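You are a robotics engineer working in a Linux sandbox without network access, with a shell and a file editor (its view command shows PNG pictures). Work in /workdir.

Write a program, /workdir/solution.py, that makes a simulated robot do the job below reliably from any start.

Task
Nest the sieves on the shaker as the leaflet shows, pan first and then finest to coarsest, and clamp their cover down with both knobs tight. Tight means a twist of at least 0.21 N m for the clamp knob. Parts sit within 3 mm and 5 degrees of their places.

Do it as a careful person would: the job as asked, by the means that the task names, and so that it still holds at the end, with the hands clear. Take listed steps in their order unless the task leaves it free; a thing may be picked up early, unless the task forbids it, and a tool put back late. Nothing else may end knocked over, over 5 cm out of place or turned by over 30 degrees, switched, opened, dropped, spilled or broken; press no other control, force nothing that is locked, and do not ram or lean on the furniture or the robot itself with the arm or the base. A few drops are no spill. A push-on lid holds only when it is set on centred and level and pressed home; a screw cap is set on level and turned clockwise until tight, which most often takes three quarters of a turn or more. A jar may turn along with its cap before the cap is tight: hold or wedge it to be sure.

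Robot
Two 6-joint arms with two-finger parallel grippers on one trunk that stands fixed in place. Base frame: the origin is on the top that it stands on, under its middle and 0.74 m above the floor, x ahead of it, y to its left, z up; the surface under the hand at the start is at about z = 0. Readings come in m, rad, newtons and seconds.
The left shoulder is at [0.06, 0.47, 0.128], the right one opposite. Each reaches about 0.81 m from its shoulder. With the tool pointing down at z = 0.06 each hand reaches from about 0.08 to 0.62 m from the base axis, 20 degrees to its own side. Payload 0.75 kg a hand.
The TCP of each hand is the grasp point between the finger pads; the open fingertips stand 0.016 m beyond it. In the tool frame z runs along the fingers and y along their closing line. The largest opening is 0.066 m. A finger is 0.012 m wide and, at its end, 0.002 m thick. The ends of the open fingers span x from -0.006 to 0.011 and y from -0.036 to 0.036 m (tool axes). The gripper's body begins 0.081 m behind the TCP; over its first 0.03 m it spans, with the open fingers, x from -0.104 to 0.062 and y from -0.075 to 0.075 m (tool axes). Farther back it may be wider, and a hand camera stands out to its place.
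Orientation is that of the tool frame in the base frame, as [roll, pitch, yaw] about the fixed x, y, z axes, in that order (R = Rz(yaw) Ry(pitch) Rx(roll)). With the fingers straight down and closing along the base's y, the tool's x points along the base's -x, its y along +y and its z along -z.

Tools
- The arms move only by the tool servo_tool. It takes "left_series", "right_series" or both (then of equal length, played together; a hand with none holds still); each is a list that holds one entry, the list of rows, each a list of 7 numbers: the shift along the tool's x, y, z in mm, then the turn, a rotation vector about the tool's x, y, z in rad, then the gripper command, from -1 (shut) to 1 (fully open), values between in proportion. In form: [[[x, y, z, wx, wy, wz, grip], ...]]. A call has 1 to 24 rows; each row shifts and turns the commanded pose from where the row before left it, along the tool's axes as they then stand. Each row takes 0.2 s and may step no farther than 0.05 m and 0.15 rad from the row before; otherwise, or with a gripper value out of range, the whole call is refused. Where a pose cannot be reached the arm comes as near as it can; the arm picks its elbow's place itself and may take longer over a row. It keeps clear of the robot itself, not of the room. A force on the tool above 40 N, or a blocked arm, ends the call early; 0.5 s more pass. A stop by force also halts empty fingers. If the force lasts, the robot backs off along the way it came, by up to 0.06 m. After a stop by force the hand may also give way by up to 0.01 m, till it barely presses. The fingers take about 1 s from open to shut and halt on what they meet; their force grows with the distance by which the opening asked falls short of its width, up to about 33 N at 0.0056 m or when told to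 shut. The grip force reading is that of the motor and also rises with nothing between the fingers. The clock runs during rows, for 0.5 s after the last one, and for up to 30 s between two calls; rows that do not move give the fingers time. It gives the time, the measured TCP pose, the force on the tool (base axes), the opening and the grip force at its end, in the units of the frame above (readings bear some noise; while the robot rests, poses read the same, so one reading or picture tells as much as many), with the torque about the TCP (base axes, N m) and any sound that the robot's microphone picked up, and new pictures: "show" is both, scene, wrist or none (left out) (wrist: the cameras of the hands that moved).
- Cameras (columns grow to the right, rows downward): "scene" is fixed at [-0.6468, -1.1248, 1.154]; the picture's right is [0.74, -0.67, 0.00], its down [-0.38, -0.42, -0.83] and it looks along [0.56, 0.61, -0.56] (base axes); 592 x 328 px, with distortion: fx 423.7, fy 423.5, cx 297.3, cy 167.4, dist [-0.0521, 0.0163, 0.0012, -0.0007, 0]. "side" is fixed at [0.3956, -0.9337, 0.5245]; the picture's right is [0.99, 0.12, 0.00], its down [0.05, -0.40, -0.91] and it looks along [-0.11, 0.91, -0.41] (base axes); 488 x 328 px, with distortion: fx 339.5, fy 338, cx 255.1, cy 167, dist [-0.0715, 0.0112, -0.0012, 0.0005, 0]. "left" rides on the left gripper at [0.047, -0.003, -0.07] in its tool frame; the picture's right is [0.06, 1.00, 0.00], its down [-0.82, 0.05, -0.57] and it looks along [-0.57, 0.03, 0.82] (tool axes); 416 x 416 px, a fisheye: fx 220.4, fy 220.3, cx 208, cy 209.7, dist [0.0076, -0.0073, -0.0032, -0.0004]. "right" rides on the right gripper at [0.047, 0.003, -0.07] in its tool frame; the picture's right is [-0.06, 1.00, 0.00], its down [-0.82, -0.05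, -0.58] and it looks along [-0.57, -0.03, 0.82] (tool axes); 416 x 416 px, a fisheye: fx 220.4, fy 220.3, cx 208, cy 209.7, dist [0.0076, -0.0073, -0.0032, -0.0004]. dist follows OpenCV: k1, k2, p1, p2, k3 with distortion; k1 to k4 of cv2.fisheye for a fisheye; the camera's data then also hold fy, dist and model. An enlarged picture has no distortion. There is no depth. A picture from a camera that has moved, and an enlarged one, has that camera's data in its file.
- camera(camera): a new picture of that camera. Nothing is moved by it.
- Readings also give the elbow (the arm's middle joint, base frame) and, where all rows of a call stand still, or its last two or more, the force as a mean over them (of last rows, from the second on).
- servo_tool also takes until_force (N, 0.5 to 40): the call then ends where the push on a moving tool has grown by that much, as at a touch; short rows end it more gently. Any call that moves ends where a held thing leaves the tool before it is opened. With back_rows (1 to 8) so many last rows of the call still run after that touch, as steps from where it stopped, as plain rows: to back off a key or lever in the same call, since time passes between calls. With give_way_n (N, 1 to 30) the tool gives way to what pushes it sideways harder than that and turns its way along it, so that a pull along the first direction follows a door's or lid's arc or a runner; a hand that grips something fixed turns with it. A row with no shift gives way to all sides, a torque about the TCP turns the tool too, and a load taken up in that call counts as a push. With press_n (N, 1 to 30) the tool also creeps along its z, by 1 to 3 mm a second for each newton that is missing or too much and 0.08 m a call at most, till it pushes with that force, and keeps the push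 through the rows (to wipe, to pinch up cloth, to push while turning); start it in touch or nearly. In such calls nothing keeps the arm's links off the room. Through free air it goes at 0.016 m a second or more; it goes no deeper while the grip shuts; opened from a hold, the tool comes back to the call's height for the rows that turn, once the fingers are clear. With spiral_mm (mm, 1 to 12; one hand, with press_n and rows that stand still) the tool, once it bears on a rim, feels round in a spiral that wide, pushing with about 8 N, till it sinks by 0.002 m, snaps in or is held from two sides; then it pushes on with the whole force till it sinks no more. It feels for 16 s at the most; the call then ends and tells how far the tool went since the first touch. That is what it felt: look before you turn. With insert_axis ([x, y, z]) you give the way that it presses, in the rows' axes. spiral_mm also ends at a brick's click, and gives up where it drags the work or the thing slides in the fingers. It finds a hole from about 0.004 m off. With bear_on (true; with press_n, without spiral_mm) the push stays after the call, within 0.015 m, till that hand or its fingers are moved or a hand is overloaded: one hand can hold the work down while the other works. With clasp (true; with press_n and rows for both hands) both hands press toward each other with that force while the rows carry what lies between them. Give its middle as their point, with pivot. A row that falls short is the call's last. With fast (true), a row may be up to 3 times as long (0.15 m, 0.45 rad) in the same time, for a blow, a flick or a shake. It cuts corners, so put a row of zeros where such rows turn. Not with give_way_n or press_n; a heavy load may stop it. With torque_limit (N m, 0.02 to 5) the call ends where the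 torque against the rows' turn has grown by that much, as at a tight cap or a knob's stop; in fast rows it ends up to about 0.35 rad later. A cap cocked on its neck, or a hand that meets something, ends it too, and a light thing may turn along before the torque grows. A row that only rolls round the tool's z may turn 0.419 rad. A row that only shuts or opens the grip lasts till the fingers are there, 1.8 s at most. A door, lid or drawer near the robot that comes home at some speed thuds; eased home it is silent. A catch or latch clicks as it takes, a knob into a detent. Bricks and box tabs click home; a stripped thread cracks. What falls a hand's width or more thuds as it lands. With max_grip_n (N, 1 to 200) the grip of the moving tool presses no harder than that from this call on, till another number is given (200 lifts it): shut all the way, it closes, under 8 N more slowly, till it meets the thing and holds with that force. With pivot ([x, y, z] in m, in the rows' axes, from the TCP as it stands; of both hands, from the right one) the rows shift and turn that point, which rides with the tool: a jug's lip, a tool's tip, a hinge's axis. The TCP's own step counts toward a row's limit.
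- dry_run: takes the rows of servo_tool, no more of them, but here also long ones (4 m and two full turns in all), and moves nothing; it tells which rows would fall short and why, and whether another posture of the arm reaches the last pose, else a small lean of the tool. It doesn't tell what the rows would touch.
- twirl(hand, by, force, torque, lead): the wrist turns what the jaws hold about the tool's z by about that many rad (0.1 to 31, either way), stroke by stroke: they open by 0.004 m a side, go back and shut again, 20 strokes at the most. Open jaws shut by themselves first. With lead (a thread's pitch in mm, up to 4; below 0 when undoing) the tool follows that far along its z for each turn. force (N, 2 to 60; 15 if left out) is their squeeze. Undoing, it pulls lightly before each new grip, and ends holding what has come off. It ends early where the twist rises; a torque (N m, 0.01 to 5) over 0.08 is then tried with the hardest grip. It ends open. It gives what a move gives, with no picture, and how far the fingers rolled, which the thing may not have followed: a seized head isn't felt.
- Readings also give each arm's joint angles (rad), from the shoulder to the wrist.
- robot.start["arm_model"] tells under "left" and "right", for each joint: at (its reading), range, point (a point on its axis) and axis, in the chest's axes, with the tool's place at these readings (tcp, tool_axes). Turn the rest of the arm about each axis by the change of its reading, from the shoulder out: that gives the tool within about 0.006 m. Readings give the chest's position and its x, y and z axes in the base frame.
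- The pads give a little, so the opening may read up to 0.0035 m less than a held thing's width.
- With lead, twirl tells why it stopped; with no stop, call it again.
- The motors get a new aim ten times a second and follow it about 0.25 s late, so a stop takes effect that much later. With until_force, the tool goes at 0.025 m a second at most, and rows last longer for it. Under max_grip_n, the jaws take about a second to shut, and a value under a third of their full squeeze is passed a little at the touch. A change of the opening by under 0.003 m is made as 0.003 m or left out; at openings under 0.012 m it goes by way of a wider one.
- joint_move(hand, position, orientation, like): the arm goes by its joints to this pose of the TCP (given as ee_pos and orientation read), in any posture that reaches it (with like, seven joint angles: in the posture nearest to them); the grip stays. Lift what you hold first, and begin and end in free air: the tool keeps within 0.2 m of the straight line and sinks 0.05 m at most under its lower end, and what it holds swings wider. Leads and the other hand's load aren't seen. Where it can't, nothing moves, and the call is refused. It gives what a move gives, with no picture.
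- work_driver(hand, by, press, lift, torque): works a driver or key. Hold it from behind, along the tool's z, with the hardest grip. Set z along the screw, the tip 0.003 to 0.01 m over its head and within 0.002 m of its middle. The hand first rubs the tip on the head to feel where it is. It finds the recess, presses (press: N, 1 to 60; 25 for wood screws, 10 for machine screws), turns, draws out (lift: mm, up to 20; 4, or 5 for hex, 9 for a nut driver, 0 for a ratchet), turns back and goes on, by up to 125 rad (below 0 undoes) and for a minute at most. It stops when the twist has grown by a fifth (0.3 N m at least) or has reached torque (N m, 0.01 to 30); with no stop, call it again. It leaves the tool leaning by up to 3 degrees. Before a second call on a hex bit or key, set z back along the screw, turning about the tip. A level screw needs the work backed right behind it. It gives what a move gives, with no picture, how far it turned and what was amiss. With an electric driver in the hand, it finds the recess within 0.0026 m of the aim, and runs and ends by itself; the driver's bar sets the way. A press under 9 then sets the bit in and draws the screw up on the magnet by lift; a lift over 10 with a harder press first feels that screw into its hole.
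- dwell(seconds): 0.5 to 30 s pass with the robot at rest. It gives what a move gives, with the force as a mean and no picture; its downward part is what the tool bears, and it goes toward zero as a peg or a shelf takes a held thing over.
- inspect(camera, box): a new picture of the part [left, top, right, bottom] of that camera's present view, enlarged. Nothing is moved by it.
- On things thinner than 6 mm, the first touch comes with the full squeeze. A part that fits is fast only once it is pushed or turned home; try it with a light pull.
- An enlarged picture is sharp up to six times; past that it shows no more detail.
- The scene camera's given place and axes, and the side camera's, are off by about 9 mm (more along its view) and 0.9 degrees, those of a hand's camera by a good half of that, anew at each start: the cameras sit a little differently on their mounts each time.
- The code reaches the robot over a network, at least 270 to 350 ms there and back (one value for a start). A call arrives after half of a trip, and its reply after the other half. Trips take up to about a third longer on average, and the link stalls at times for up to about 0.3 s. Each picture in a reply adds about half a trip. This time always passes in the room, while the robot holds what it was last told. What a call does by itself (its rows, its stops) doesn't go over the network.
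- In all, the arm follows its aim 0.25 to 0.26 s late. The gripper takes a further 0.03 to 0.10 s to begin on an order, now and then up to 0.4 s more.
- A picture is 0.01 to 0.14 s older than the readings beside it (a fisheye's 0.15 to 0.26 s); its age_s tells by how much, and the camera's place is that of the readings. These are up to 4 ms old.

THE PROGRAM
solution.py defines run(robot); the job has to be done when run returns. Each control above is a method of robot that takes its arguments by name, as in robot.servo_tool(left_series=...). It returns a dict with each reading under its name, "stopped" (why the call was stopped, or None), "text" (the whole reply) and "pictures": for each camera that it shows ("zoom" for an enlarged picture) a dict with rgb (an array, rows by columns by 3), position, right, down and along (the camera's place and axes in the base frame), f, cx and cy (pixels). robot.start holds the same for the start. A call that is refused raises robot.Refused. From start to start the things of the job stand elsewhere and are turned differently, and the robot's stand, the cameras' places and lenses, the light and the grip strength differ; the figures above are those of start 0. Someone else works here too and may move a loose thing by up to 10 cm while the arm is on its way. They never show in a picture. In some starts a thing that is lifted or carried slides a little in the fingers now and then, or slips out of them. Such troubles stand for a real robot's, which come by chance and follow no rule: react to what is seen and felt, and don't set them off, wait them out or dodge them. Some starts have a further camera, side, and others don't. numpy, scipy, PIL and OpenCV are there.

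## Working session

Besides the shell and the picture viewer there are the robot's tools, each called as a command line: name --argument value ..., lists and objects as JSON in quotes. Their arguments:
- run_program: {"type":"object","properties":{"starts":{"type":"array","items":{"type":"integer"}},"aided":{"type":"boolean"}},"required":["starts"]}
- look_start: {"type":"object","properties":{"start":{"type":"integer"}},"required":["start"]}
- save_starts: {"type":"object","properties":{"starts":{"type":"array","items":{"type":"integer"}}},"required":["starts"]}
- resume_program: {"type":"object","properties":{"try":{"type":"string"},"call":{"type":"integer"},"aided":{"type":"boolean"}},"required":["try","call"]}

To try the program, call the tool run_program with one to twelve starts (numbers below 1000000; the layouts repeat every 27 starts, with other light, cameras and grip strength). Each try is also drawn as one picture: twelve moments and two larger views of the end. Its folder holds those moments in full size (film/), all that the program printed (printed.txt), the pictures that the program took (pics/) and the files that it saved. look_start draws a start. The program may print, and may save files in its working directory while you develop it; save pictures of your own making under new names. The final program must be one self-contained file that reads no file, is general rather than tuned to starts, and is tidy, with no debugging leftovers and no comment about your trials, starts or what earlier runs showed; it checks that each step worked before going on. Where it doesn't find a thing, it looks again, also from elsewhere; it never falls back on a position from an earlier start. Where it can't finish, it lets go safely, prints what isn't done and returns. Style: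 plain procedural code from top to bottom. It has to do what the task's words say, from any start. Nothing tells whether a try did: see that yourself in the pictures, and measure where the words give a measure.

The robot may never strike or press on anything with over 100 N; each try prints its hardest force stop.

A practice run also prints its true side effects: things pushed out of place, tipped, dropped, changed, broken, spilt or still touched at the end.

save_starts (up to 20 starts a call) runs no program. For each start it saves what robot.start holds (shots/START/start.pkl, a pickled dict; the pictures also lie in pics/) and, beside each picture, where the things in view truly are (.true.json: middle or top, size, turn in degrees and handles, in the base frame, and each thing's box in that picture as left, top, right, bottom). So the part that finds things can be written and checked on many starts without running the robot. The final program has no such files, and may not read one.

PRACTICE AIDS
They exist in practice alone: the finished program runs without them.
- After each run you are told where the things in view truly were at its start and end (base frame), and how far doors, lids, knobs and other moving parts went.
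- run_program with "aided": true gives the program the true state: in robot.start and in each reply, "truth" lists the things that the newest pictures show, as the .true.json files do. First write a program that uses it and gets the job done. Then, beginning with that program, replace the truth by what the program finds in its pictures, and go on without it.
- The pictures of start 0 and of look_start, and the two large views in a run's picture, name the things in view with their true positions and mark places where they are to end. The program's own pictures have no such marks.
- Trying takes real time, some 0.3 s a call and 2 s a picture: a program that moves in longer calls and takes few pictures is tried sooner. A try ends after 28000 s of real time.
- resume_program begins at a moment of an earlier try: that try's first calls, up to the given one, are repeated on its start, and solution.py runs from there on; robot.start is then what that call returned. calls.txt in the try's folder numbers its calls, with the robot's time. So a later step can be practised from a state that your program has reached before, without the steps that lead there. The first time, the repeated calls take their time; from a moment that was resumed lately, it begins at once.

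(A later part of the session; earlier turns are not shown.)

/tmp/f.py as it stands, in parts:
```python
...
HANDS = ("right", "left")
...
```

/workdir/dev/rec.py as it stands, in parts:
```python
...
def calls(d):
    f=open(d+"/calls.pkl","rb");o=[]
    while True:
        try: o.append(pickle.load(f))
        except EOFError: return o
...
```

View /workdir/v/a.png

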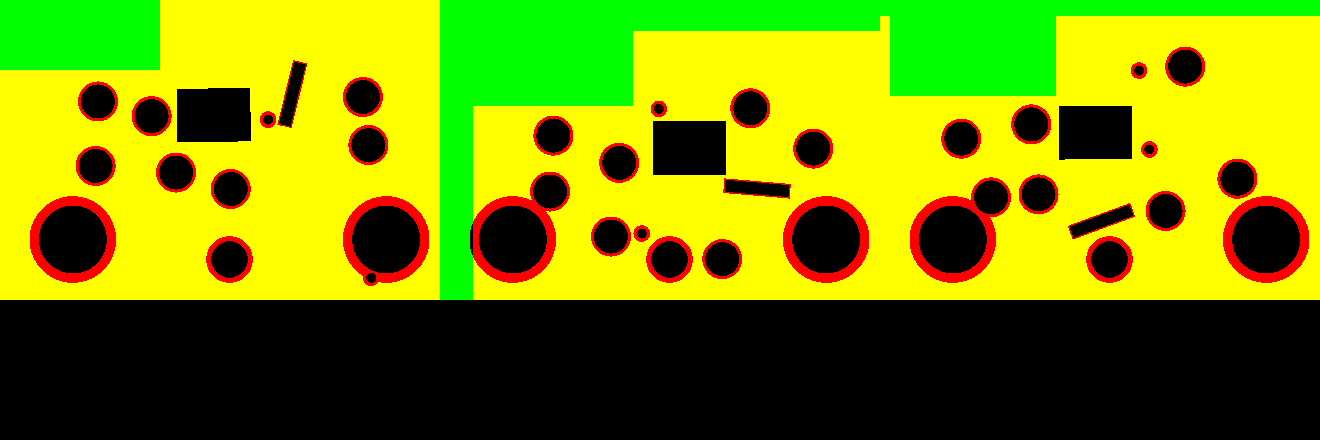

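run_program --starts '[105,80,55,59,60,61,62,63,64,65,70,71]'

```text
start 105: the program ran to its end; ended at 1571 s after 732 calls; force stops 0; side effects: none; picture: runs/052_start105/film.png
truly, at the start (base frame, m): catch pan middle [0.485, -0.408, 0.015], turned 22.0 degrees; nesting sieve middle [0.286, 0.397, 0.015], turned -79.0 degrees; nesting sieve middle [0.213, -0.008, 0.015], turned -92.0 degrees; nesting sieve middle [0.434, 0.227, 0.015], turned 9.0 degrees; nesting sieve middle [0.341, -0.423, 0.015], turned -99.0 degrees; nesting sieve middle [0.264, 0.156, 0.015], turned -104.0 degrees; nest cover middle [0.479, 0.387, 0.015], turned -5.0 degrees; clamp bar middle [0.497, -0.196, 0.006], turned 166.0 degrees; clamp knob middle [0.42, -0.122, 0.011], turned 98.0 degrees; clamp knob middle [0.535, 0.064, 0.011], turned -45.0 degrees; leaflet middle [0.677, 0.419, 0.133], turned -89.0 degrees
truly, at the end (base frame, m): catch pan middle [0.435, 0.041, 0.082], turned 92.0 degrees; nesting sieve middle [0.435, 0.04, 0.104], turned 162.0 degrees; nesting sieve middle [0.436, 0.04, 0.126], turned 33.0 degrees; nesting sieve middle [0.435, 0.04, 0.148], turned 52.0 degrees; nesting sieve middle [0.436, 0.039, 0.17], turned -13.0 degrees; nesting sieve middle [0.436, 0.039, 0.191], turned -84.0 degrees; nest cover middle [0.437, 0.039, 0.216], turned -64.0 degrees; clamp bar middle [0.435, 0.039, 0.216], turned 90.0 degrees; clamp knob middle [0.435, -0.04, 0.233], turned -90.0 degrees; clamp knob middle [0.435, 0.12, 0.233], turned -124.0 degrees; leaflet middle [0.677, 0.419, 0.133], turned -89.0 degrees
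The nest is clamped and both knobs are tight.

start 80: the program ran to its end; ended at 1523 s after 717 calls; force stops 0; side effects: none; picture: runs/052_start80/film.png
truly, at the start (base frame, m): catch pan middle [0.519, -0.227, 0.015], turned 50.0 degrees; nesting sieve middle [0.26, 0.435, 0.015], turned 117.0 degrees; nesting sieve middle [0.369, -0.227, 0.015], turned -90.0 degrees; nesting sieve middle [0.454, 0.289, 0.015], turned 150.0 degrees; nesting sieve middle [0.18, -0.26, 0.015], turned -67.0 degrees; nesting sieve middle [0.272, 0.159, 0.015], turned -89.0 degrees; nest cover middle [0.445, 0.449, 0.015], turned -107.0 degrees; clamp bar middle [0.209, -0.005, 0.006], turned -62.0 degrees; clamp knob middle [0.167, -0.142, 0.011], turned -50.0 degrees; clamp knob middle [0.6, 0.017, 0.011], turned -126.0 degrees; leaflet middle [0.665, 0.4, 0.133], turned -88.0 degrees
truly, at the end (base frame, m): catch pan middle [0.435, 0.04, 0.082], turned 95.0 degrees; nesting sieve middle [0.435, 0.04, 0.104], turned 18.0 degrees; nesting sieve middle [0.435, 0.04, 0.126], turned -40.0 degrees; nesting sieve middle [0.435, 0.04, 0.148], turned 113.0 degrees; nesting sieve middle [0.435, 0.04, 0.17], turned 169.0 degrees; nesting sieve middle [0.435, 0.041, 0.191], turned -70.0 degrees; nest cover middle [0.435, 0.041, 0.216], turned -171.0 degrees; clamp bar middle [0.435, 0.039, 0.216], turned -91.0 degrees; clamp knob middle [0.435, -0.04, 0.233], turned 122.0 degrees; clamp knob middle [0.435, 0.12, 0.233], turned 52.0 degrees; leaflet middle [0.665, 0.4, 0.133], turned -88.0 degrees
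The nest is clamped and both knobs are tight.

start 55: the program ran to its end; ended at 1430 s after 702 calls; force stops 0; side effects: none; picture: runs/052_start55/film.png
truly, at the start (base frame, m): catch pan middle [0.538, -0.196, 0.015], turned 24.0 degrees; nesting sieve middle [0.226, 0.438, 0.015], turned -58.0 degrees; nesting sieve middle [0.36, -0.209, 0.015], turned -122.0 degrees; nesting sieve middle [0.465, 0.276, 0.015], turned -84.0 degrees; nesting sieve middle [0.131, -0.25, 0.015], turned -34.0 degrees; nesting sieve middle [0.238, 0.255, 0.015], turned 72.0 degrees; nest cover middle [0.456, 0.422, 0.015], turned -53.0 degrees; clamp bar middle [0.21, 0.041, 0.006], turned 101.0 degrees; clamp knob middle [0.557, -0.092, 0.011], turned 23.0 degrees; clamp knob middle [0.172, -0.121, 0.011], turned -124.0 degrees
truly, at the end (base frame, m): catch pan middle [0.435, 0.04, 0.082], turned -8.0 degrees; nesting sieve middle [0.434, 0.04, 0.104], turned -169.0 degrees; nesting sieve middle [0.435, 0.04, 0.126], turned -176.0 degrees; nesting sieve middle [0.435, 0.04, 0.148], turned -63.0 degrees; nesting sieve middle [0.434, 0.039, 0.17], turned -175.0 degrees; nesting sieve middle [0.435, 0.039, 0.192], turned 129.0 degrees; nest cover middle [0.435, 0.039, 0.216], turned -106.0 degrees; clamp bar middle [0.434, 0.041, 0.216], turned 90.0 degrees; clamp knob middle [0.435, 0.12, 0.233], turned -90.0 degrees; clamp knob middle [0.435, -0.04, 0.233], turned 66.0 degrees; leaflet middle [0.664, 0.349, 0.133], turned -91.0 degrees
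The nest is clamped and both knobs are tight.

start 59: the program ran to its end; ended at 1434 s after 688 calls; force stops 0; side effects: none; picture: runs/052_start59/film.png
truly, at the start (base frame, m): catch pan middle [0.556, -0.314, 0.015], turned 107.0 degrees; nesting sieve middle [0.25, 0.486, 0.015], turned 91.0 degrees; nesting sieve middle [0.204, -0.08, 0.015], turned 77.0 degrees; nesting sieve middle [0.413, 0.218, 0.015], turned -102.0 degrees; nesting sieve middle [0.229, -0.314, 0.015], turned -169.0 degrees; nesting sieve middle [0.212, 0.283, 0.015], turned 50.0 degrees; nest cover middle [0.46, 0.417, 0.015], turned 79.0 degrees; clamp bar middle [0.241, 0.105, 0.006], turned -131.0 degrees; clamp knob middle [0.413, -0.147, 0.011], turned 132.0 degrees; clamp knob middle [0.51, -0.196, 0.011], turned 155.0 degrees; leaflet middle [0.662, 0.383, 0.133], turned -87.0 degrees
truly, at the end (base frame, m): catch pan middle [0.434, 0.04, 0.082], turned 93.0 degrees; nesting sieve middle [0.435, 0.04, 0.104], turned -131.0 degrees; nesting sieve middle [0.435, 0.04, 0.126], turned -141.0 degrees; nesting sieve middle [0.435, 0.04, 0.148], turned -64.0 degrees; nesting sieve middle [0.435, 0.039, 0.17], turned 98.0 degrees; nesting sieve middle [0.434, 0.04, 0.191], turned -81.0 degrees; nest cover middle [0.435, 0.04, 0.216], turned 28.0 degrees; clamp bar middle [0.434, 0.04, 0.216], turned -90.0 degrees; clamp knob middle [0.435, 0.12, 0.233], turned 134.0 degrees; clamp knob middle [0.435, -0.04, 0.233], turned -12.0 degrees; leaflet middle [0.662, 0.383, 0.133], turned -87.0 degrees
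The nest is clamped and both knobs are tight.

start 60: the program ran to its end; ended at 1553 s after 742 calls; force stops 0; side effects: none; picture: runs/052_start60/film.png
truly, at the start (base frame, m): catch pan middle [0.427, -0.409, 0.015], turned -6.0 degrees; nesting sieve middle [0.136, 0.292, 0.015], turned 84.0 degrees; nesting sieve middle [0.225, -0.193, 0.015], turned -178.0 degrees; nesting sieve middle [0.462, 0.26, 0.015], turned 155.0 degrees; nesting sieve middle [0.202, -0.382, 0.015], turned -96.0 degrees; nesting sieve middle [0.292, 0.195, 0.015], turned 47.0 degrees; nest cover middle [0.437, 0.409, 0.015], turned 110.0 degrees; clamp bar middle [0.215, 0.007, 0.006], turned 35.0 degrees; clamp knob middle [0.634, -0.227, 0.011], turned -125.0 degrees; clamp knob middle [0.328, -0.147, 0.011], turned 139.0 degrees; leaflet middle [0.657, 0.424, 0.133], turned -93.0 degrees
truly, at the end (base frame, m): catch pan middle [0.436, 0.04, 0.082], turned 69.0 degrees; nesting sieve middle [0.436, 0.04, 0.104], turned -80.0 degrees; nesting sieve middle [0.436, 0.04, 0.126], turned 93.0 degrees; nesting sieve middle [0.436, 0.04, 0.148], turned -163.0 degrees; nesting sieve middle [0.436, 0.04, 0.17], turned 12.0 degrees; nesting sieve middle [0.436, 0.039, 0.192], turned 71.0 degrees; nest cover middle [0.436, 0.039, 0.216], turned 52.0 degrees; clamp bar middle [0.434, 0.039, 0.216], turned 90.0 degrees; clamp knob middle [0.435, -0.04, 0.233], turned 168.0 degrees; clamp knob middle [0.435, 0.12, 0.233], turned 41.0 degrees; leaflet middle [0.657, 0.424, 0.133], turned -93.0 degrees
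The nest is clamped and both knobs are tight.

start 61: the program ran to its end; ended at 1388 s after 654 calls; force stops 0; side effects: none; picture: runs/052_start61/film.png
truly, at the start (base frame, m): catch pan middle [0.527, -0.363, 0.015], turned -78.0 degrees; nesting sieve middle [0.248, 0.408, 0.015], turned 107.0 degrees; nesting sieve middle [0.232, -0.142, 0.015], turned 173.0 degrees; nesting sieve middle [0.468, 0.227, 0.015], turned 120.0 degrees; nesting sieve middle [0.209, -0.328, 0.015], turned 85.0 degrees; nesting sieve middle [0.254, 0.172, 0.015], turned -102.0 degrees; nest cover middle [0.421, 0.382, 0.015], turned 25.0 degrees; clamp bar middle [0.233, 0.003, 0.006], turned 13.0 degrees; clamp knob middle [0.372, -0.3, 0.011], turned 135.0 degrees; clamp knob middle [0.316, -0.294, 0.011], turned 93.0 degrees; leaflet middle [0.661, 0.361, 0.133], turned -88.0 degrees
truly, at the end (base frame, m): catch pan middle [0.435, -0.01, 0.082], turned -16.0 degrees; nesting sieve middle [0.435, -0.01, 0.104], turned 12.0 degrees; nesting sieve middle [0.434, -0.01, 0.126], turned 109.0 degrees; nesting sieve middle [0.434, -0.011, 0.148], turned 155.0 degrees; nesting sieve middle [0.436, -0.01, 0.17], turned -161.0 degrees; nesting sieve middle [0.436, -0.01, 0.192], turned -49.0 degrees; nest cover middle [0.435, -0.009, 0.216], turned -26.0 degrees; clamp bar middle [0.435, -0.01, 0.217], turned 90.0 degrees; clamp knob middle [0.435, -0.09, 0.233], turned -89.0 degrees; clamp knob middle [0.435, 0.07, 0.233], turned 170.0 degrees; leaflet middle [0.661, 0.361, 0.133], turned -88.0 degrees
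The nest is clamped and both knobs are tight.

start 62: the program ran to its end; ended at 1400 s after 637 calls; force stops 0; side effects: none; picture: runs/052_start62/film.png
truly, at the start (base frame, m): catch pan middle [0.517, -0.326, 0.015], turned 31.0 degrees; nesting sieve middle [0.24, 0.449, 0.015], turned -68.0 degrees; nesting sieve middle [0.224, -0.162, 0.015], turned 86.0 degrees; nesting sieve middle [0.382, 0.23, 0.015], turned -75.0 degrees; nesting sieve middle [0.246, -0.356, 0.015], turned -173.0 degrees; nesting sieve middle [0.206, 0.195, 0.015], turned 94.0 degrees; nest cover middle [0.461, 0.423, 0.015], turned 122.0 degrees; clamp bar middle [0.169, 0.002, 0.006], turned -49.0 degrees; clamp knob middle [0.317, 0.082, 0.011], turned 68.0 degrees; clamp knob middle [0.651, -0.089, 0.011], turned 30.0 degrees
truly, at the end (base frame, m): catch pan middle [0.436, -0.01, 0.082], turned 86.0 degrees; nesting sieve middle [0.436, -0.009, 0.104], turned -177.0 degrees; nesting sieve middle [0.435, -0.01, 0.126], turned -1.0 degrees; nesting sieve middle [0.436, -0.01, 0.148], turned -116.0 degrees; nesting sieve middle [0.436, -0.01, 0.17], turned -79.0 degrees; nesting sieve middle [0.436, -0.01, 0.192], turned -178.0 degrees; nest cover middle [0.436, -0.009, 0.216], turned 76.0 degrees; clamp bar middle [0.434, -0.009, 0.216], turned -90.0 degrees; clamp knob middle [0.435, 0.07, 0.233], turned -161.0 degrees; clamp knob middle [0.435, -0.09, 0.233], turned 4.0 degrees; leaflet middle [0.668, 0.367, 0.133], turned -93.0 degrees
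The nest is clamped and both knobs are tight.

start 63: the program ran to its end; ended at 1456 s after 717 calls; force stops 0; side effects: none; picture: runs/052_start63/film.png
truly, at the start (base frame, m): catch pan middle [0.582, -0.299, 0.015], turned 162.0 degrees; nesting sieve middle [0.233, 0.464, 0.015], turned 145.0 degrees; nesting sieve middle [0.282, -0.218, 0.015], turned 16.0 degrees; nesting sieve middle [0.406, 0.288, 0.015], turned 72.0 degrees; nesting sieve middle [0.297, -0.394, 0.015], turned 177.0 degrees; nesting sieve middle [0.239, 0.29, 0.015], turned 168.0 degrees; nest cover middle [0.474, 0.468, 0.015], turned 98.0 degrees; clamp bar middle [0.164, -0.009, 0.006], turned -108.0 degrees; clamp knob middle [0.302, 0.044, 0.011], turned -4.0 degrees; clamp knob middle [0.326, -0.061, 0.011], turned 27.0 degrees; leaflet middle [0.656, 0.373, 0.133], turned -88.0 degrees
truly, at the end (base frame, m): catch pan middle [0.436, 0.09, 0.082], turned -154.0 degrees; nesting sieve middle [0.436, 0.089, 0.104], turned 23.0 degrees; nesting sieve middle [0.435, 0.089, 0.126], turned -72.0 degrees; nesting sieve middle [0.436, 0.09, 0.148], turned 100.0 degrees; nesting sieve middle [0.435, 0.089, 0.17], turned -97.0 degrees; nesting sieve middle [0.435, 0.09, 0.192], turned 74.0 degrees; nest cover middle [0.435, 0.09, 0.216], turned 43.0 degrees; clamp bar middle [0.436, 0.09, 0.216], turned -90.0 degrees; clamp knob middle [0.435, 0.17, 0.233], turned 23.0 degrees; clamp knob middle [0.435, 0.01, 0.233], turned 108.0 degrees; leaflet middle [0.656, 0.373, 0.133], turned -88.0 degrees
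The nest is clamped and both knobs are tight.

start 64: the program ran to its end; ended at 1425 s after 663 calls; force stops 0; side effects: none; picture: runs/052_start64/film.png
truly, at the start (base frame, m): catch pan middle [0.498, -0.368, 0.015], turned -119.0 degrees; nesting sieve middle [0.226, 0.412, 0.015], turned -13.0 degrees; nesting sieve middle [0.205, -0.152, 0.015], turned 155.0 degrees; nesting sieve middle [0.394, 0.222, 0.015], turned 92.0 degrees; nesting sieve middle [0.222, -0.366, 0.015], turned -77.0 degrees; nesting sieve middle [0.157, 0.184, 0.015], turned 5.0 degrees; nest cover middle [0.47, 0.366, 0.015], turned 168.0 degrees; clamp bar middle [0.209, 0.009, 0.006], turned -145.0 degrees; clamp knob middle [0.476, -0.221, 0.011], turned 60.0 degrees; clamp knob middle [0.572, -0.089, 0.011], turned -103.0 degrees; leaflet middle [0.655, 0.378, 0.133], turned -91.0 degrees
truly, at the end (base frame, m): catch pan middle [0.435, 0.04, 0.082], turned -50.0 degrees; nesting sieve middle [0.436, 0.04, 0.104], turned -108.0 degrees; nesting sieve middle [0.436, 0.04, 0.126], turned 68.0 degrees; nesting sieve middle [0.436, 0.041, 0.148], turned 139.0 degrees; nesting sieve middle [0.436, 0.04, 0.17], turned 39.0 degrees; nesting sieve middle [0.436, 0.04, 0.192], turned 87.0 degrees; nest cover middle [0.436, 0.04, 0.216], turned 120.0 degrees; clamp bar middle [0.435, 0.039, 0.216], turned -90.0 degrees; clamp knob middle [0.435, -0.04, 0.233], turned -155.0 degrees; clamp knob middle [0.435, 0.12, 0.233], turned -72.0 degrees; leaflet middle [0.655, 0.378, 0.133], turned -91.0 degrees
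The nest is clamped and both knobs are tight.

start 65: the program ran to its end; ended at 1404 s after 657 calls; force stops 0; side effects: none; picture: runs/052_start65/film.png
truly, at the start (base frame, m): catch pan middle [0.394, -0.394, 0.015], turned 108.0 degrees; nesting sieve middle [0.298, 0.453, 0.015], turned 106.0 degrees; nesting sieve middle [0.39, -0.169, 0.015], turned -50.0 degrees; nesting sieve middle [0.402, 0.24, 0.015], turned -88.0 degrees; nesting sieve middle [0.139, -0.251, 0.015], turned 81.0 degrees; nesting sieve middle [0.116, 0.234, 0.015], turned -150.0 degrees; nest cover middle [0.464, 0.418, 0.015], turned -24.0 degrees; clamp bar middle [0.229, -0.014, 0.006], turned -56.0 degrees; clamp knob middle [0.529, -0.183, 0.011], turned 139.0 degrees; clamp knob middle [0.472, -0.28, 0.011], turned 157.0 degrees
truly, at the end (base frame, m): catch pan middle [0.435, 0.04, 0.082], turned 171.0 degrees; nesting sieve middle [0.436, 0.04, 0.104], turned 20.0 degrees; nesting sieve middle [0.436, 0.04, 0.126], turned -94.0 degrees; nesting sieve middle [0.435, 0.041, 0.148], turned -52.0 degrees; nesting sieve middle [0.434, 0.041, 0.17], turned -52.0 degrees; nesting sieve middle [0.434, 0.04, 0.192], turned -35.0 degrees; nest cover middle [0.434, 0.04, 0.216], turned 8.0 degrees; clamp bar middle [0.434, 0.039, 0.217], turned 90.0 degrees; clamp knob middle [0.435, 0.12, 0.233], turned 42.0 degrees; clamp knob middle [0.435, -0.04, 0.233], turned -146.0 degrees; leaflet middle [0.671, 0.332, 0.133], turned -88.0 degrees
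The nest is clamped and both knobs are tight.

start 70: the program ran to its end; ended at 1486 s after 717 calls; force stops 0; side effects: none; picture: runs/052_start70/film.png
truly, at the start (base frame, m): catch pan middle [0.407, -0.373, 0.015], turned 28.0 degrees; nesting sieve middle [0.281, 0.38, 0.015], turned -103.0 degrees; nesting sieve middle [0.241, -0.109, 0.015], turned -150.0 degrees; nesting sieve middle [0.42, 0.239, 0.015], turned 16.0 degrees; nesting sieve middle [0.624, -0.084, 0.015], turned -78.0 degrees; nesting sieve middle [0.244, 0.217, 0.015], turned 106.0 degrees; nest cover middle [0.448, 0.453, 0.015], turned 9.0 degrees; clamp bar middle [0.215, 0.064, 0.006], turned -147.0 degrees; clamp knob middle [0.418, -0.175, 0.011], turned 166.0 degrees; clamp knob middle [0.478, -0.119, 0.011], turned 71.0 degrees
truly, at the end (base frame, m): catch pan middle [0.434, 0.04, 0.082], turned 90.0 degrees; nesting sieve middle [0.434, 0.04, 0.104], turned 144.0 degrees; nesting sieve middle [0.435, 0.04, 0.126], turned -43.0 degrees; nesting sieve middle [0.434, 0.04, 0.148], turned 41.0 degrees; nesting sieve middle [0.435, 0.041, 0.17], turned -119.0 degrees; nesting sieve middle [0.436, 0.04, 0.192], turned 153.0 degrees; nest cover middle [0.436, 0.04, 0.216], turned 33.0 degrees; clamp bar middle [0.434, 0.04, 0.216], turned -90.0 degrees; clamp knob middle [0.435, -0.04, 0.233], turned -164.0 degrees; clamp knob middle [0.435, 0.12, 0.233], turned -55.0 degrees; leaflet middle [0.641, 0.325, 0.133], turned -87.0 degrees
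The nest is clamped and both knobs are tight.

start 71: the program ran to its end; ended at 1496 s after 739 calls; force stops 1, the hardest at 47 N; side effects: none; picture: runs/052_start71/film.png
truly, at the start (base frame, m): catch pan middle [0.617, -0.175, 0.015], turned 174.0 degrees; nesting sieve middle [0.262, 0.543, 0.015], turned 88.0 degrees; nesting sieve middle [0.318, -0.114, 0.015], turned -46.0 degrees; nesting sieve middle [0.429, 0.286, 0.015], turned -77.0 degrees; nesting sieve middle [0.104, -0.21, 0.015], turned -64.0 degrees; nesting sieve middle [0.162, 0.329, 0.015], turned 141.0 degrees; nest cover middle [0.433, 0.462, 0.015], turned -99.0 degrees; clamp bar middle [0.265, 0.081, 0.006], turned 122.0 degrees; clamp knob middle [0.436, -0.061, 0.011], turned 100.0 degrees; clamp knob middle [0.591, -0.012, 0.011], turned 54.0 degrees
truly, at the end (base frame, m): catch pan middle [0.435, 0.091, 0.082], turned 159.0 degrees; nesting sieve middle [0.435, 0.09, 0.104], turned -109.0 degrees; nesting sieve middle [0.435, 0.09, 0.126], turned 31.0 degrees; nesting sieve middle [0.435, 0.09, 0.148], turned -30.0 degrees; nesting sieve middle [0.435, 0.09, 0.17], turned 178.0 degrees; nesting sieve middle [0.434, 0.09, 0.192], turned -9.0 degrees; nest cover middle [0.435, 0.09, 0.216], turned -148.0 degrees; clamp bar middle [0.435, 0.09, 0.216], turned 90.0 degrees; clamp knob middle [0.435, 0.01, 0.233], turned -101.0 degrees; clamp knob middle [0.435, 0.17, 0.233], turned 74.0 degrees; leaflet middle [0.623, 0.47, 0.133], turned -91.0 degrees
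The nest is clamped and both knobs are tight.
```

```bash
cd /workdir && cp -r src src_v9 && for s in 105 80 55 59 60 61 62 63 64 65 70 71; do echo "== $s"; grep -E "TROUBLE|stopped|SOUND|REFUSED|stand up|in the way|not level" runs/052_start$s/log.txt | cut -c1-170; grep -E "^   tight" runs/052_start$s/log.txt | sed -E 's/, 0\.0[0-9]+\)/)/g' | cut -c1-200; done
```

```text
== 105
   not level
call 662 stopped: stopped in row 17 (left hand): the torque grew by the amount asked; the commanded pose is now the measured one
   tight idle 0.17 [(0.29), (0.31), (0.3), (0.31), (0.31), (0.29), (0.31), (0.37), (0.39), (0.54)] []
   tight idle 0.16 [(0.09), (0.23), (0.41), (0.21), (0.46)] []
   tight idle 0.15 [(0.05), (0.19), (0.44)] []
== 80
TROUBLE the right arm fell short: right hand out of reach, approached as far as the arm can call 713
   tight idle 0.13 [(0.29), (0.32), (0.34), (0.34), (0.27), (0.62)] []
   tight idle 0.12 [(0.55)] []
   tight idle 0.13 [(0.55)] []
== 55
   tight idle 0.12 [(0.45)] []
   tight idle 0.19 [(0.61)] []
   tight idle 0.13 [(0.47)] []
== 59
TROUBLE the blue is not where it was call 117
   tight idle 0.16 [(0.33), (0.35), (0.35), (0.41), (0.35), (0.68)] []
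   tight idle 0.18 [(0.54)] []
   tight idle 0.15 [(0.57)] []
== 60
call 270 stopped: stopped in row 5 (left hand): the held thing left the tool; the commanded pose is now the measured one
TROUBLE the left arm fell short: stopped in row 5 (left hand): the held thing left the tool; the commanded pose is now the measured one call 270
   tight idle 0.14 [(0.31), (0.3), (0.35), (0.33), (0.31), (0.45)] []
   tight idle 0.17 [(0.45)] []
   tight idle 0.14 [(0.47)] []
== 61
   tight idle 0.18 [(0.68)] []
   tight idle 0.16 [(0.49)] []
   tight idle 0.17 [(0.72)] []
== 62
   tight idle 0.18 [(0.3), (0.31), (0.32), (0.34), (0.3), (0.73)] []
   tight idle 0.15 [(0.59)] []
   tight idle 0.17 [(0.8)] []
== 63
call 154 stopped: stopped in row 6 (right hand): the held thing left the tool; the commanded pose is now the measured one
TROUBLE the right arm fell short: stopped in row 6 (right hand): the held thing left the tool; the commanded pose is now the measured one call 154
call 235 stopped: stopped in row 5 (right hand): the held thing left the tool; the commanded pose is now the measured one
TROUBLE the right arm fell short: stopped in row 5 (right hand): the held thing left the tool; the commanded pose is now the measured one call 235
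   tight idle 0.14 [(0.32), (0.34), (0.32), (0.33), (0.34), (0.26), (0.45)] []
   tight idle 0.14 [(0.23), (0.21), (0.22), (0.22), (0.25), (0.28), (0.22), (0.24), (0.21), (0.24), (0.24), (0.3), (0.29), (0.32), (0.35), (0.33), (0.46)] []
   tight idle 0.15 [(0.49)] []
== 64
   tight idle 0.16 [(0.81)] []
   tight idle 0.14 [(0.37), (0.39), (0.37), (0.39), (0.73)] []
   tight idle 0.14 [(0.77)] []
== 65
   tight idle 0.13 [(0.17), (0.16), (0.16), (0.16), (0.16), (0.16), (0.17), (0.21), (0.26), (0.29), (0.32), (0.58)] []
   tight idle 0.19 [(0.49)] []
   tight idle 0.13 [(0.49)] []
== 70
   tight idle 0.15 [(0.31), (0.67)] []
   tight idle 0.18 [(-0.08), (0.56)] []
   tight idle 0.15 [(0.01), (0.65)] []
== 71
TROUBLE the pan is not where it was call 85
call 194 stopped: stopped in row 5 (left hand): the held thing left the tool; the commanded pose is now the measured one
TROUBLE the left arm fell short: stopped in row 5 (left hand): the held thing left the tool; the commanded pose is now the measured one call 194
call 269 stopped: stopped in row 6 (left hand): the held thing left the tool; the commanded pose is now the measured one
TROUBLE the left arm fell short: stopped in row 6 (left hand): the held thing left the tool; the commanded pose is now the measured one call 269
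call 667 stopped: stopped in row 2 (left hand): the force on the tool passed its limit at 47 N (the readings are from after the stop); the commanded pose is now the measu
TROUBLE the left arm fell short: stopped in row 2 (left hand): the force on the tool passed its limit at 47 N (the readings are from after the stop); the commanded pose i
   tight idle 0.16 [(0.19), (0.7)] []
   tight idle 0.13 [(0.35), (0.43), (0.4), (0.67)] []
   tight idle 0.16 [(0.23), (0.08), (0.18), (0.48)] []
```

View /workdir/runs/052_start71/film.png

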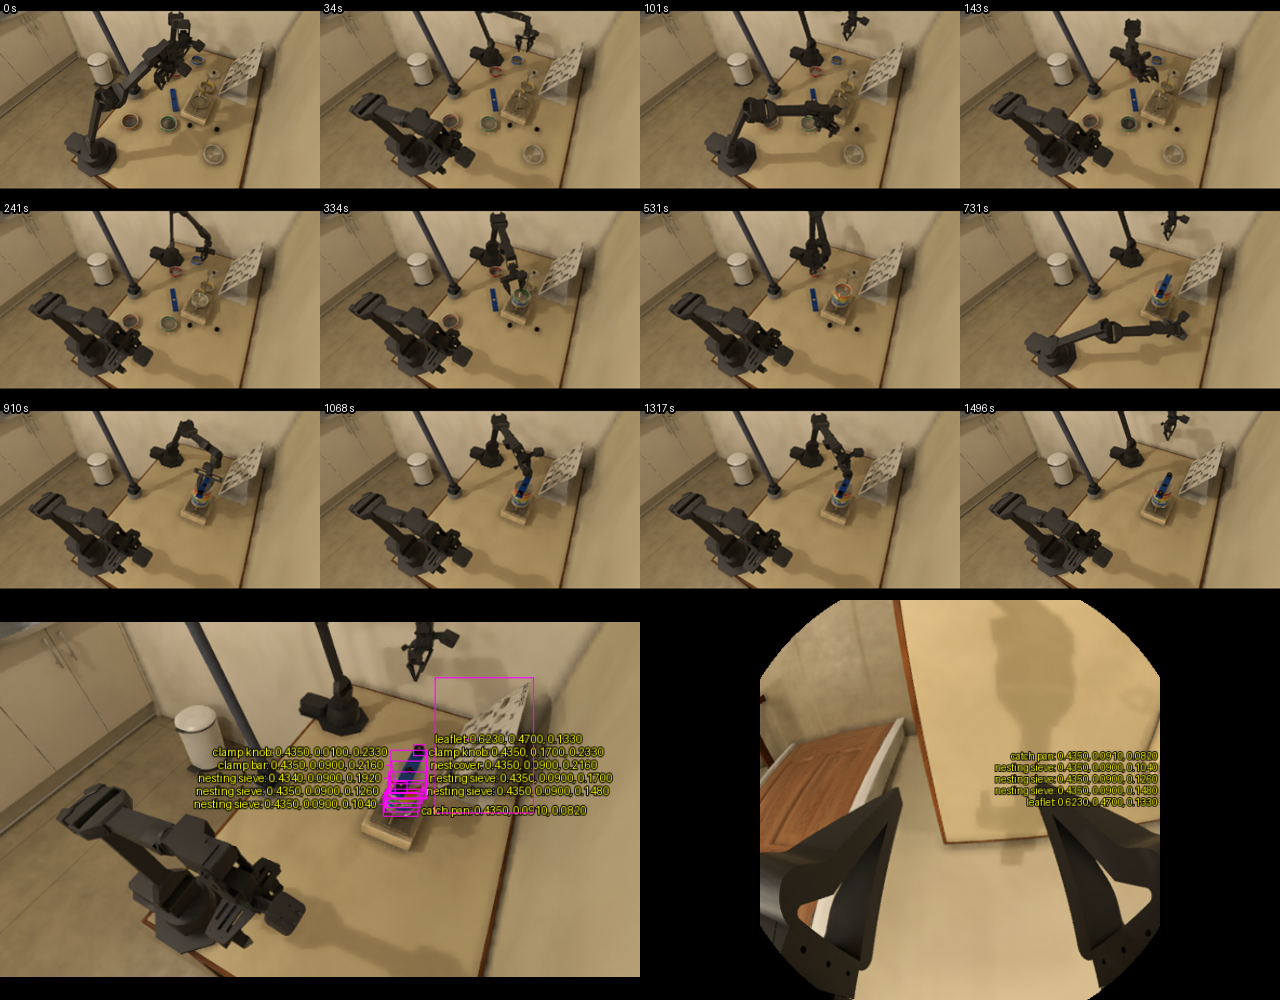

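```bash
cd /workdir && grep -n -B22 -A32 "call 667 stopped" runs/052_start71/log.txt | cut -c1-220; echo ======; grep -n -B14 -A14 "TROUBLE" runs/052_start80/log.txt | cut -c1-220
```

```text
255-      stroke True 0.24 0.0268 []
256-      k 80 call 560  
257-   gap 0.44 [  0.8  80.8 222.9] 0.74
258-SAVED 13 call 561 clock 1227.9
259-wrench knob 1 (np.float64(0.1330949959856726), 'left') [ 45. 355. 265.] call 561
260-      k 81 call 566  
261-   gap 0.61 [  0.8 -79.3 223.1] 0.8
262-      stroke True 0.28 0.0266 []
263-      k 82 call 572  
264-   gap 0.69 [  0.8 -79.4 223.2] 0.75
265-      stroke True 0.34 0.0266 []
266-      k 83 call 578  
267-   gap 0.29 [  0.5 -79.3 222.8] 0.75
268-   loose idle 0.16 [(0.28, 0.0269), (0.32, 0.0269), (0.32, 0.0269), (0.32, 0.0269), (0.23, 0.0269), (0.2, 0.0269), (0.26, 0.0269), (0.32, 0.0269), (0.38, 0.0269), (0.35, 0.0269), (0.43, 0.027), (0.47, 0.027)] []
269-   tight idle 0.16 [(0.19, 0.027), (0.7, 0.0274)] []
270-      k 84 call 612  
271-   gap -0.04 [  0.8 -79.6 222.5] 0.75
272-SAVED 14 call 613 clock 1310.7
273-wrench knob 2 (np.float64(0.23926045430850015), 'left') [  30.   30. -105.] call 613
274-      k 85 call 618  
275-   gap 0.53 [  0.9  80.9 223. ] 0.73
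276-   loose idle 0.16 [(0.23, 0.0269), (0.07, 0.0269), (0.07, 0.0269), (0.17, 0.0269), (0.15, 0.0269), (0.14, 0.0269), (0.17, 0.0269), (0.07, 0.0269), (0.04, 0.0269), (0.16, 0.0269), (0.13, 0.0269), (0.19, 0.0269), (0.2
277:call 667 stopped: stopped in row 2 (left hand): the force on the tool passed its limit at 47 N (the readings are from after the stop); the commanded pose is now the measured one
278-TROUBLE the left arm fell short: stopped in row 2 (left hand): the force on the tool passed its limit at 47 N (the readings are from after the stop); the commanded pose is now the measured one call 667
279-wrench knob 2 (np.float64(0.23926045430850015), 'left') [  30.   30. -105.] call 671
280-      k 86 call 676  
281-   gap -0.10 [  1.   80.8 222.4] 0.61
282-   tight idle 0.13 [(0.35, 0.0269), (0.43, 0.0268), (0.4, 0.0268), (0.67, 0.0275)] []
283-      k 87 call 705  
284-   gap -0.37 [  0.7  80.7 222.1] 0.62
285-SAVED 15 call 706 clock 1444.8
286-wrench knob 1 (np.float64(0.1330949959856726), 'left') [ 45. 355. 265.] call 706
287-      k 88 call 711  
288-   gap 0.14 [  0.8 -79.4 222.6] 0.78
289-   tight idle 0.16 [(0.23, 0.0287), (0.08, 0.028), (0.18, 0.027), (0.48, 0.0268)] []
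290-      k 89 call 734  
291-   gap -0.11 [  0.5 -79.6 222.4] 0.79
292-SAVED 16 call 735 clock 1485.7
======
275-      k 90 call 636  
276-   gap 0.35 [  1.2  80.  222.9] 0.69
277-   loose idle 0.12 [(0.35, 0.0269), (0.31, 0.0267), (0.3, 0.0269), (0.37, 0.0267), (0.36, 0.0267), (0.36, 0.0267), (0.34, 0.0267), (0.31, 0.0269), (0.36, 0.0269), (0.36, 0.0269), (0.38, 0.0269), (0.42, 0.0269), (0.42
278-   tight idle 0.12 [(0.55, 0.0278)] []
279-      k 91 call 681  
280-   gap 0.06 [  1.   80.2 222.6] 0.65
281-SAVED 15 call 682 clock 1462.5
282-wrench knob 1 (np.float64(0.1546947228470911), 'right') [40. 95.  5.] call 682
283-      k 92 call 688  
284-   gap -0.54 [ -0.3 -79.2 222. ] 0.65
285-   tight idle 0.13 [(0.55, 0.0277)] []
286-      k 93 call 708  
287-   gap -0.81 [ -0.2 -79.2 221.7] 0.69
288-SAVED 16 call 709 clock 1506.8
289:TROUBLE the right arm fell short: right hand out of reach, approached as far as the arm can call 713
```

```bash
cd /workdir && cat > dev/t84.py <<'E'
exec(open('/workdir/dev/env.py').read())
d,a,b=sys.argv[1],int(sys.argv[2]),int(sys.argv[3])
C=calls(d)
for i in range(a,min(b,len(C))):
    n,k,r=C[i]
    if isinstance(r,str): print(i,n,r);continue
    h=next((h for h in HANDS if h+'_series' in k),k.get('hand'))
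    if not h: print(i,n);continue
    rows=np.array(k.get(h+'_series',[[[0]*7]])[0])
    print(i,n,h,len(rows),rows.sum(0)[:6].round(2),'grip',rows[-1,6].round(2),'pos',r[h+'_ee_pos'],'F',r[h+'_force'],'T',r[h+'_wrist_torque'],'w',r[h+'_gripper_width'],'q',r[h+'_joint angles'],(r['stopped'] or '')[:40],[x for x in r if 'reach' in x])
E
python dev/t84.py runs/052_start71 640 675; python dev/t84.py runs/052_start80 705 720
```

```text
640 servo_tool left 2 [ 0.14  0.19 -0.06  0.06  0.    0.11] grip -1.0 pos [0.4225, 0.1655, 0.2425] F [6.1, -8.7, 4.7] T [0.18, 0.02, 0.13] w 0.0269 q [0.883, 0.208, 0.0, 1.339, -0.459, 1.361, 1.241]  []
641 servo_tool left 2 [ 0.2   0.22 -0.29  0.06  0.    0.11] grip -1.0 pos [0.4222, 0.1665, 0.2425] F [4.7, -7.8, 6.5] T [0.22, 0.27, 0.15] w 0.0269 q [0.866, 0.166, 0.0, 1.398, -0.428, 1.285, 1.117]  []
642 servo_tool left 2 [ 0.09  0.21 -0.34  0.06  0.    0.11] grip -1.0 pos [0.4223, 0.1678, 0.2431] F [5.8, -6.6, 6.1] T [0.22, 0.15, 0.27] w 0.0269 q [0.846, 0.127, 0.0, 1.449, -0.387, 1.211, 0.981]  []
643 servo_tool left 2 [-0.03  0.23 -0.38  0.06  0.    0.11] grip -1.0 pos [0.4223, 0.1689, 0.2434] F [3.5, -5.2, 7.1] T [0.27, 0.17, 0.26] w 0.0269 q [0.82, 0.094, 0.0, 1.491, -0.333, 1.147, 0.829]  []
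644 servo_tool left 2 [-0.14  0.27 -0.4   0.06  0.    0.11] grip -1.0 pos [0.4227, 0.1705, 0.244] F [2.4, -3.1, 5.9] T [0.26, 0.2, 0.28] w 0.0269 q [0.791, 0.07, 0.0, 1.522, -0.267, 1.096, 0.667]  []
645 servo_tool left 2 [-0.22  0.33 -0.41  0.06  0.    0.11] grip -1.0 pos [0.4233, 0.1718, 0.2445] F [1.3, -2.0, 5.5] T [0.25, 0.02, 0.32] w 0.0269 q [0.757, 0.047, 0.0, 1.55, -0.19, 1.049, 0.49]  []
646 servo_tool left 2 [-0.3   0.21 -0.29  0.06  0.    0.11] grip -1.0 pos [0.424, 0.1732, 0.2448] F [1.9, -1.6, 6.9] T [0.29, 0.26, 0.23] w 0.0269 q [0.723, 0.035, 0.0, 1.566, -0.106, 1.019, 0.309]  []
647 servo_tool left 2 [-3.96 -0.38  5.05  0.06  0.    0.11] grip -1.0 pos [0.4249, 0.1743, 0.2452] F [-15.9, 12.3, 2.3] T [0.2, -0.32, 0.21] w 0.0269 q [0.684, 0.033, 0.0, 1.566, -0.01, 1.016, 0.108]  []
648 servo_tool left 2 [ 1.26  0.8  -0.22  0.06  0.01  0.11] grip -1.0 pos [0.4263, 0.1752, 0.2452] F [-12.4, 10.3, 1.8] T [0.16, -0.25, 0.31] w 0.0269 q [0.648, 0.033, 0.0, 1.566, 0.082, 1.018, -0.08]  []
649 servo_tool left 2 [-0.22  0.73 -0.17  0.06  0.    0.11] grip -1.0 pos [0.4272, 0.1765, 0.2455] F [-13.2, 11.6, 0.8] T [0.08, -0.18, 0.27] w 0.0269 q [0.613, 0.042, 0.0, 1.555, 0.169, 1.037, -0.267]  []
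650 servo_tool left 2 [-0.11  0.67 -0.12  0.06  0.    0.11] grip -1.0 pos [0.4286, 0.1774, 0.2454] F [-13.6, 11.1, 0.2] T [0.13, -0.22, 0.3] w 0.0269 q [0.578, 0.058, 0.0, 1.534, 0.255, 1.072, -0.456]  []
651 servo_tool left 2 [-0.04  0.57 -0.07  0.06  0.    0.11] grip -1.0 pos [0.4303, 0.1782, 0.2455] F [-13.3, 10.3, -0.5] T [0.2, -0.43, 0.29] w 0.0269 q [0.543, 0.084, 0.0, 1.503, 0.333, 1.126, -0.634]  []
652 servo_tool left 2 [ 0.01  0.46 -0.02  0.06  0.    0.11] grip -1.0 pos [0.4312, 0.1785, 0.2455] F [-12.8, 10.5, 0.1] T [0.06, -0.03, 0.27] w 0.0269 q [0.517, 0.11, 0.0, 1.47, 0.391, 1.18, -0.784]  []
653 servo_tool left 2 [0.04 0.35 0.03 0.06 0.   0.11] grip -1.0 pos [0.4325, 0.1785, 0.2453] F [-11.8, 10.6, 0.9] T [0.11, -0.35, 0.28] w 0.0269 q [0.494, 0.15, 0.0, 1.415, 0.435, 1.257, -0.929]  []
654 servo_tool left 2 [0.04 0.25 0.08 0.06 0.   0.11] grip -1.0 pos [0.4338, 0.1787, 0.2452] F [-9.9, 9.0, 0.5] T [0.21, 0.04, 0.29] w 0.0269 q [0.475, 0.185, 0.0, 1.37, 0.473, 1.323, -1.058]  []
655 servo_tool left 2 [0.03 0.16 0.12 0.06 0.   0.11] grip -1.0 pos [0.4351, 0.1785, 0.2451] F [-10.9, 7.9, -0.7] T [0.1, -0.36, 0.23] w 0.0269 q [0.461, 0.234, 0.0, 1.3, 0.499, 1.41, -1.187]  []
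656 servo_tool left 2 [ 0.14 -0.16  0.09  0.06  0.    0.11] grip -1.0 pos [0.4361, 0.1786, 0.2447] F [-8.4, 8.3, -0.4] T [0.24, 0.01, 0.29] w 0.0269 q [0.45, 0.279, 0.0, 1.236, 0.518, 1.487, -1.292]  []
657 servo_tool left 20 [ -1.48 -13.04   5.41  -1.16  -0.05  -2.03] grip 0.33 pos [0.4226, 0.1632, 0.2413] F [-6.2, 8.9, -3.9] T [-0.1, 0.05, -0.15] w 0.0439 q [0.902, 0.307, 0.0, 1.196, -0.492, 1.536, 1.463]  []
658 servo_tool left 3 [-3.75  4.97 -3.6   0.07  0.01  0.11] grip -1.0 pos [0.4225, 0.1637, 0.2416] F [7.3, -10.3, 4.1] T [0.0, 0.04, 0.28] w 0.0269 q [0.895, 0.26, 0.0, 1.265, -0.48, 1.454, 1.363]  []
659 servo_tool left 2 [ 0.14  0.19 -0.06  0.06  0.    0.11] grip -1.0 pos [0.4218, 0.1648, 0.2421] F [4.4, -8.6, 5.9] T [0.39, 0.11, 0.47] w 0.0269 q [0.883, 0.211, 0.0, 1.332, -0.454, 1.372, 1.248]  []
660 servo_tool left 2 [ 0.02  0.2  -0.11  0.06  0.    0.11] grip -1.0 pos [0.4216, 0.1663, 0.2424] F [4.1, -6.7, 5.4] T [0.05, 0.17, 0.52] w 0.0269 q [0.867, 0.171, 0.0, 1.388, -0.422, 1.299, 1.122]  []
661 servo_tool left 2 [-0.11  0.22 -0.15  0.06  0.    0.11] grip -1.0 pos [0.4215, 0.1676, 0.2429] F [2.7, -5.5, 3.8] T [0.22, 0.07, 0.56] w 0.0269 q [0.845, 0.134, 0.0, 1.436, -0.38, 1.229, 0.984]  []
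662 servo_tool left 2 [-0.23  0.28 -0.19  0.06  0.    0.11] grip -1.0 pos [0.4207, 0.1687, 0.2431] F [0.9, -4.1, 6.0] T [0.11, 0.19, 0.62] w 0.027 q [0.822, 0.094, 0.0, 1.491, -0.333, 1.154, 0.845]  []
663 servo_tool left 2 [-0.14  0.27 -0.4   0.06  0.    0.11] grip -1.0 pos [0.4195, 0.1716, 0.2435] F [-4.6, 1.0, 5.3] T [0.08, 0.13, 0.25] w 0.025 q [0.792, 0.063, 0.0, 1.529, -0.264, 1.103, 0.672]  []
664 servo_tool left 2 [-0.23  0.14 -0.31  0.06  0.    0.11] grip -1.0 pos [0.4186, 0.1739, 0.2433] F [-4.8, 2.4, 7.8] T [0.47, 0.35, 0.3] w 0.0235 q [0.761, 0.042, 0.0, 1.555, -0.188, 1.066, 0.494]  []
665 servo_tool left 2 [-0.3   0.21 -0.29  0.06  0.    0.11] grip -1.0 pos [0.4184, 0.1758, 0.243] F [-7.3, 4.8, 7.3] T [0.44, 0.45, 0.51] w 0.0226 q [0.726, 0.028, 0.0, 1.571, -0.103, 1.045, 0.312]  []
666 servo_tool left 2 [-3.96 -0.38  5.05  0.06  0.    0.11] grip -1.0 pos [0.4166, 0.1812, 0.2423] F [-27.9, 24.2, 8.1] T [0.13, -0.24, 0.14] w 0.0121 q [0.688, 0.019, 0.0, 1.58, -0.016, 1.054, 0.112]  []
667 servo_tool left 2 [ 1.26  0.8  -0.22  0.06  0.01  0.11] grip -1.0 pos [0.4169, 0.1852, 0.2442] F [2.4, -0.5, 2.7] T [0.22, 0.12, -0.13] w 0.0 q [0.642, 0.012, 0.0, 1.58, 0.082, 1.066, -0.094] stopped in row 2 (left hand): the force  []
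668 dwell
669 servo_tool left 2 [0. 0. 0. 0. 0. 0.] grip -0.39 pos [0.417, 0.1858, 0.2446] F [1.0, 0.0, 0.5] T [0.09, 0.14, -0.12] w 0.02 q [0.641, 0.012, 0.0, 1.581, 0.08, 1.063, -0.084]  []
670 joint_move left 1 [0 0 0 0 0 0] grip 0 pos [0.417, 0.1858, 0.2446] F [-1.5, 0.8, -0.9] T [-0.05, -0.14, -0.01] w 0.02 q [0.641, 0.012, 0.0, 1.581, 0.08, 1.063, -0.084]  []
671 servo_tool left 5 [-20.13  -0.9  -32.83  -0.     0.01  -0.  ] grip -0.39 pos [0.4173, 0.1859, 0.2838] F [-7.7, 5.0, -6.1] T [-0.04, -0.09, -0.12] w 0.02 q [0.641, 0.021, 0.0, 1.438, 0.077, 1.203, -0.077]  []
672 servo_tool left 16 [30.55 18.6  -3.9  -0.6  -0.   -1.13] grip 1.0 pos [0.4277, 0.1657, 0.2703] F [-7.5, 10.5, -5.6] T [-0.06, 0.02, -0.1] w 0.0659 q [0.892, 0.319, 0.0, 1.082, -0.496, 1.613, 1.408]  []
673 servo_tool left 4 [ 4.24  6.14 16.29  0.   -0.   -0.01] grip 1.0 pos [0.4305, 0.1665, 0.2486] F [9.2, -11.5, 4.7] T [0.11, 0.16, -0.07] w 0.0659 q [0.887, 0.316, 0.0, 1.161, -0.496, 1.548, 1.445]  []
674 dwell
705 servo_tool right 2 [ 3.67 -5.76  5.51 -0.09  0.01 -0.1 ] grip 0.33 pos [0.4371, -0.041, 0.2586] F [-9.8, -8.1, -4.7] T [-0.08, -0.04, -0.07] w 0.0437 q [0.66, 0.457, 0.0, 0.988, 0.597, 1.276, -1.011]  []
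706 dwell
707 camera
708 inspect
709 servo_tool right 4 [-20.09  -4.25 -22.72   0.01   0.02   0.01] grip 0.33 pos [0.4422, -0.0405, 0.29] F [-12.5, -10.9, -6.8] T [0.14, -0.1, 0.06] w 0.0437 q [0.661, 0.51, 0.0, 0.791, 0.562, 1.396, -0.922]  []
710 dwell
711 servo_tool right 2 [0. 0. 0. 0. 0. 0.] grip 0.93 pos [0.4425, -0.0405, 0.2901] F [-6.9, -6.1, -3.1] T [0.02, 0.08, 0.0] w 0.0637 q [0.66, 0.511, 0.0, 0.787, 0.56, 1.398, -0.922]  []
712 servo_tool right 5 [-27.26  -4.86 -32.18   0.01   0.01   0.  ] grip 0.93 pos [0.4476, -0.0408, 0.3267] F [-3.7, -3.2, -0.9] T [-0.13, 0.06, -0.08] w 0.0637 q [0.661, 0.733, 0.0, 0.237, 0.534, 1.689, -0.731]  []
713 servo_tool right 19 [ 358.43 -231.85 -169.27    0.69    0.38    1.48] grip 1.0 pos [0.4516, -0.0469, 0.3325] F [-1.0, -0.9, -2.2] T [0.16, -0.09, 0.11] w 0.0637 q [0.651, 0.707, 0.0, 0.265, 0.524, 1.676, -0.724]  ['right hand out of reach, approached as far as the arm can']
714 dwell
715 servo_tool right 1 [0. 0. 0. 0. 0. 0.] grip 1.0 pos [0.4496, -0.0488, 0.3366] F [-4.8, -3.0, -2.4] T [0.08, -0.13, 0.05] w 0.0637 q [0.651, 0.7, 0.0, 0.264, 0.524, 1.682, -0.723]  []
716 joint_move right 1 [0 0 0 0 0 0] grip 0 pos [0.4511, -0.0476, 0.3292] F [3.6, 2.6, -2.3] T [-0.03, 0.21, 0.02] w 0.0637 q [0.651, 0.737, 0.0, 0.216, 0.525, 1.707, -0.71]  []
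717 servo_tool right 18 [ 360.   -228.95 -151.96    0.67    0.37    1.45] grip 1.0 pos [0.3376, -0.4664, 0.2991] F [5.6, 0.6, 4.5] T [0.03, 0.12, 0.13] w 0.0637 q [-0.002, -0.394, 0.0, 1.744, 0.021, 1.564, 0.012]  []
```

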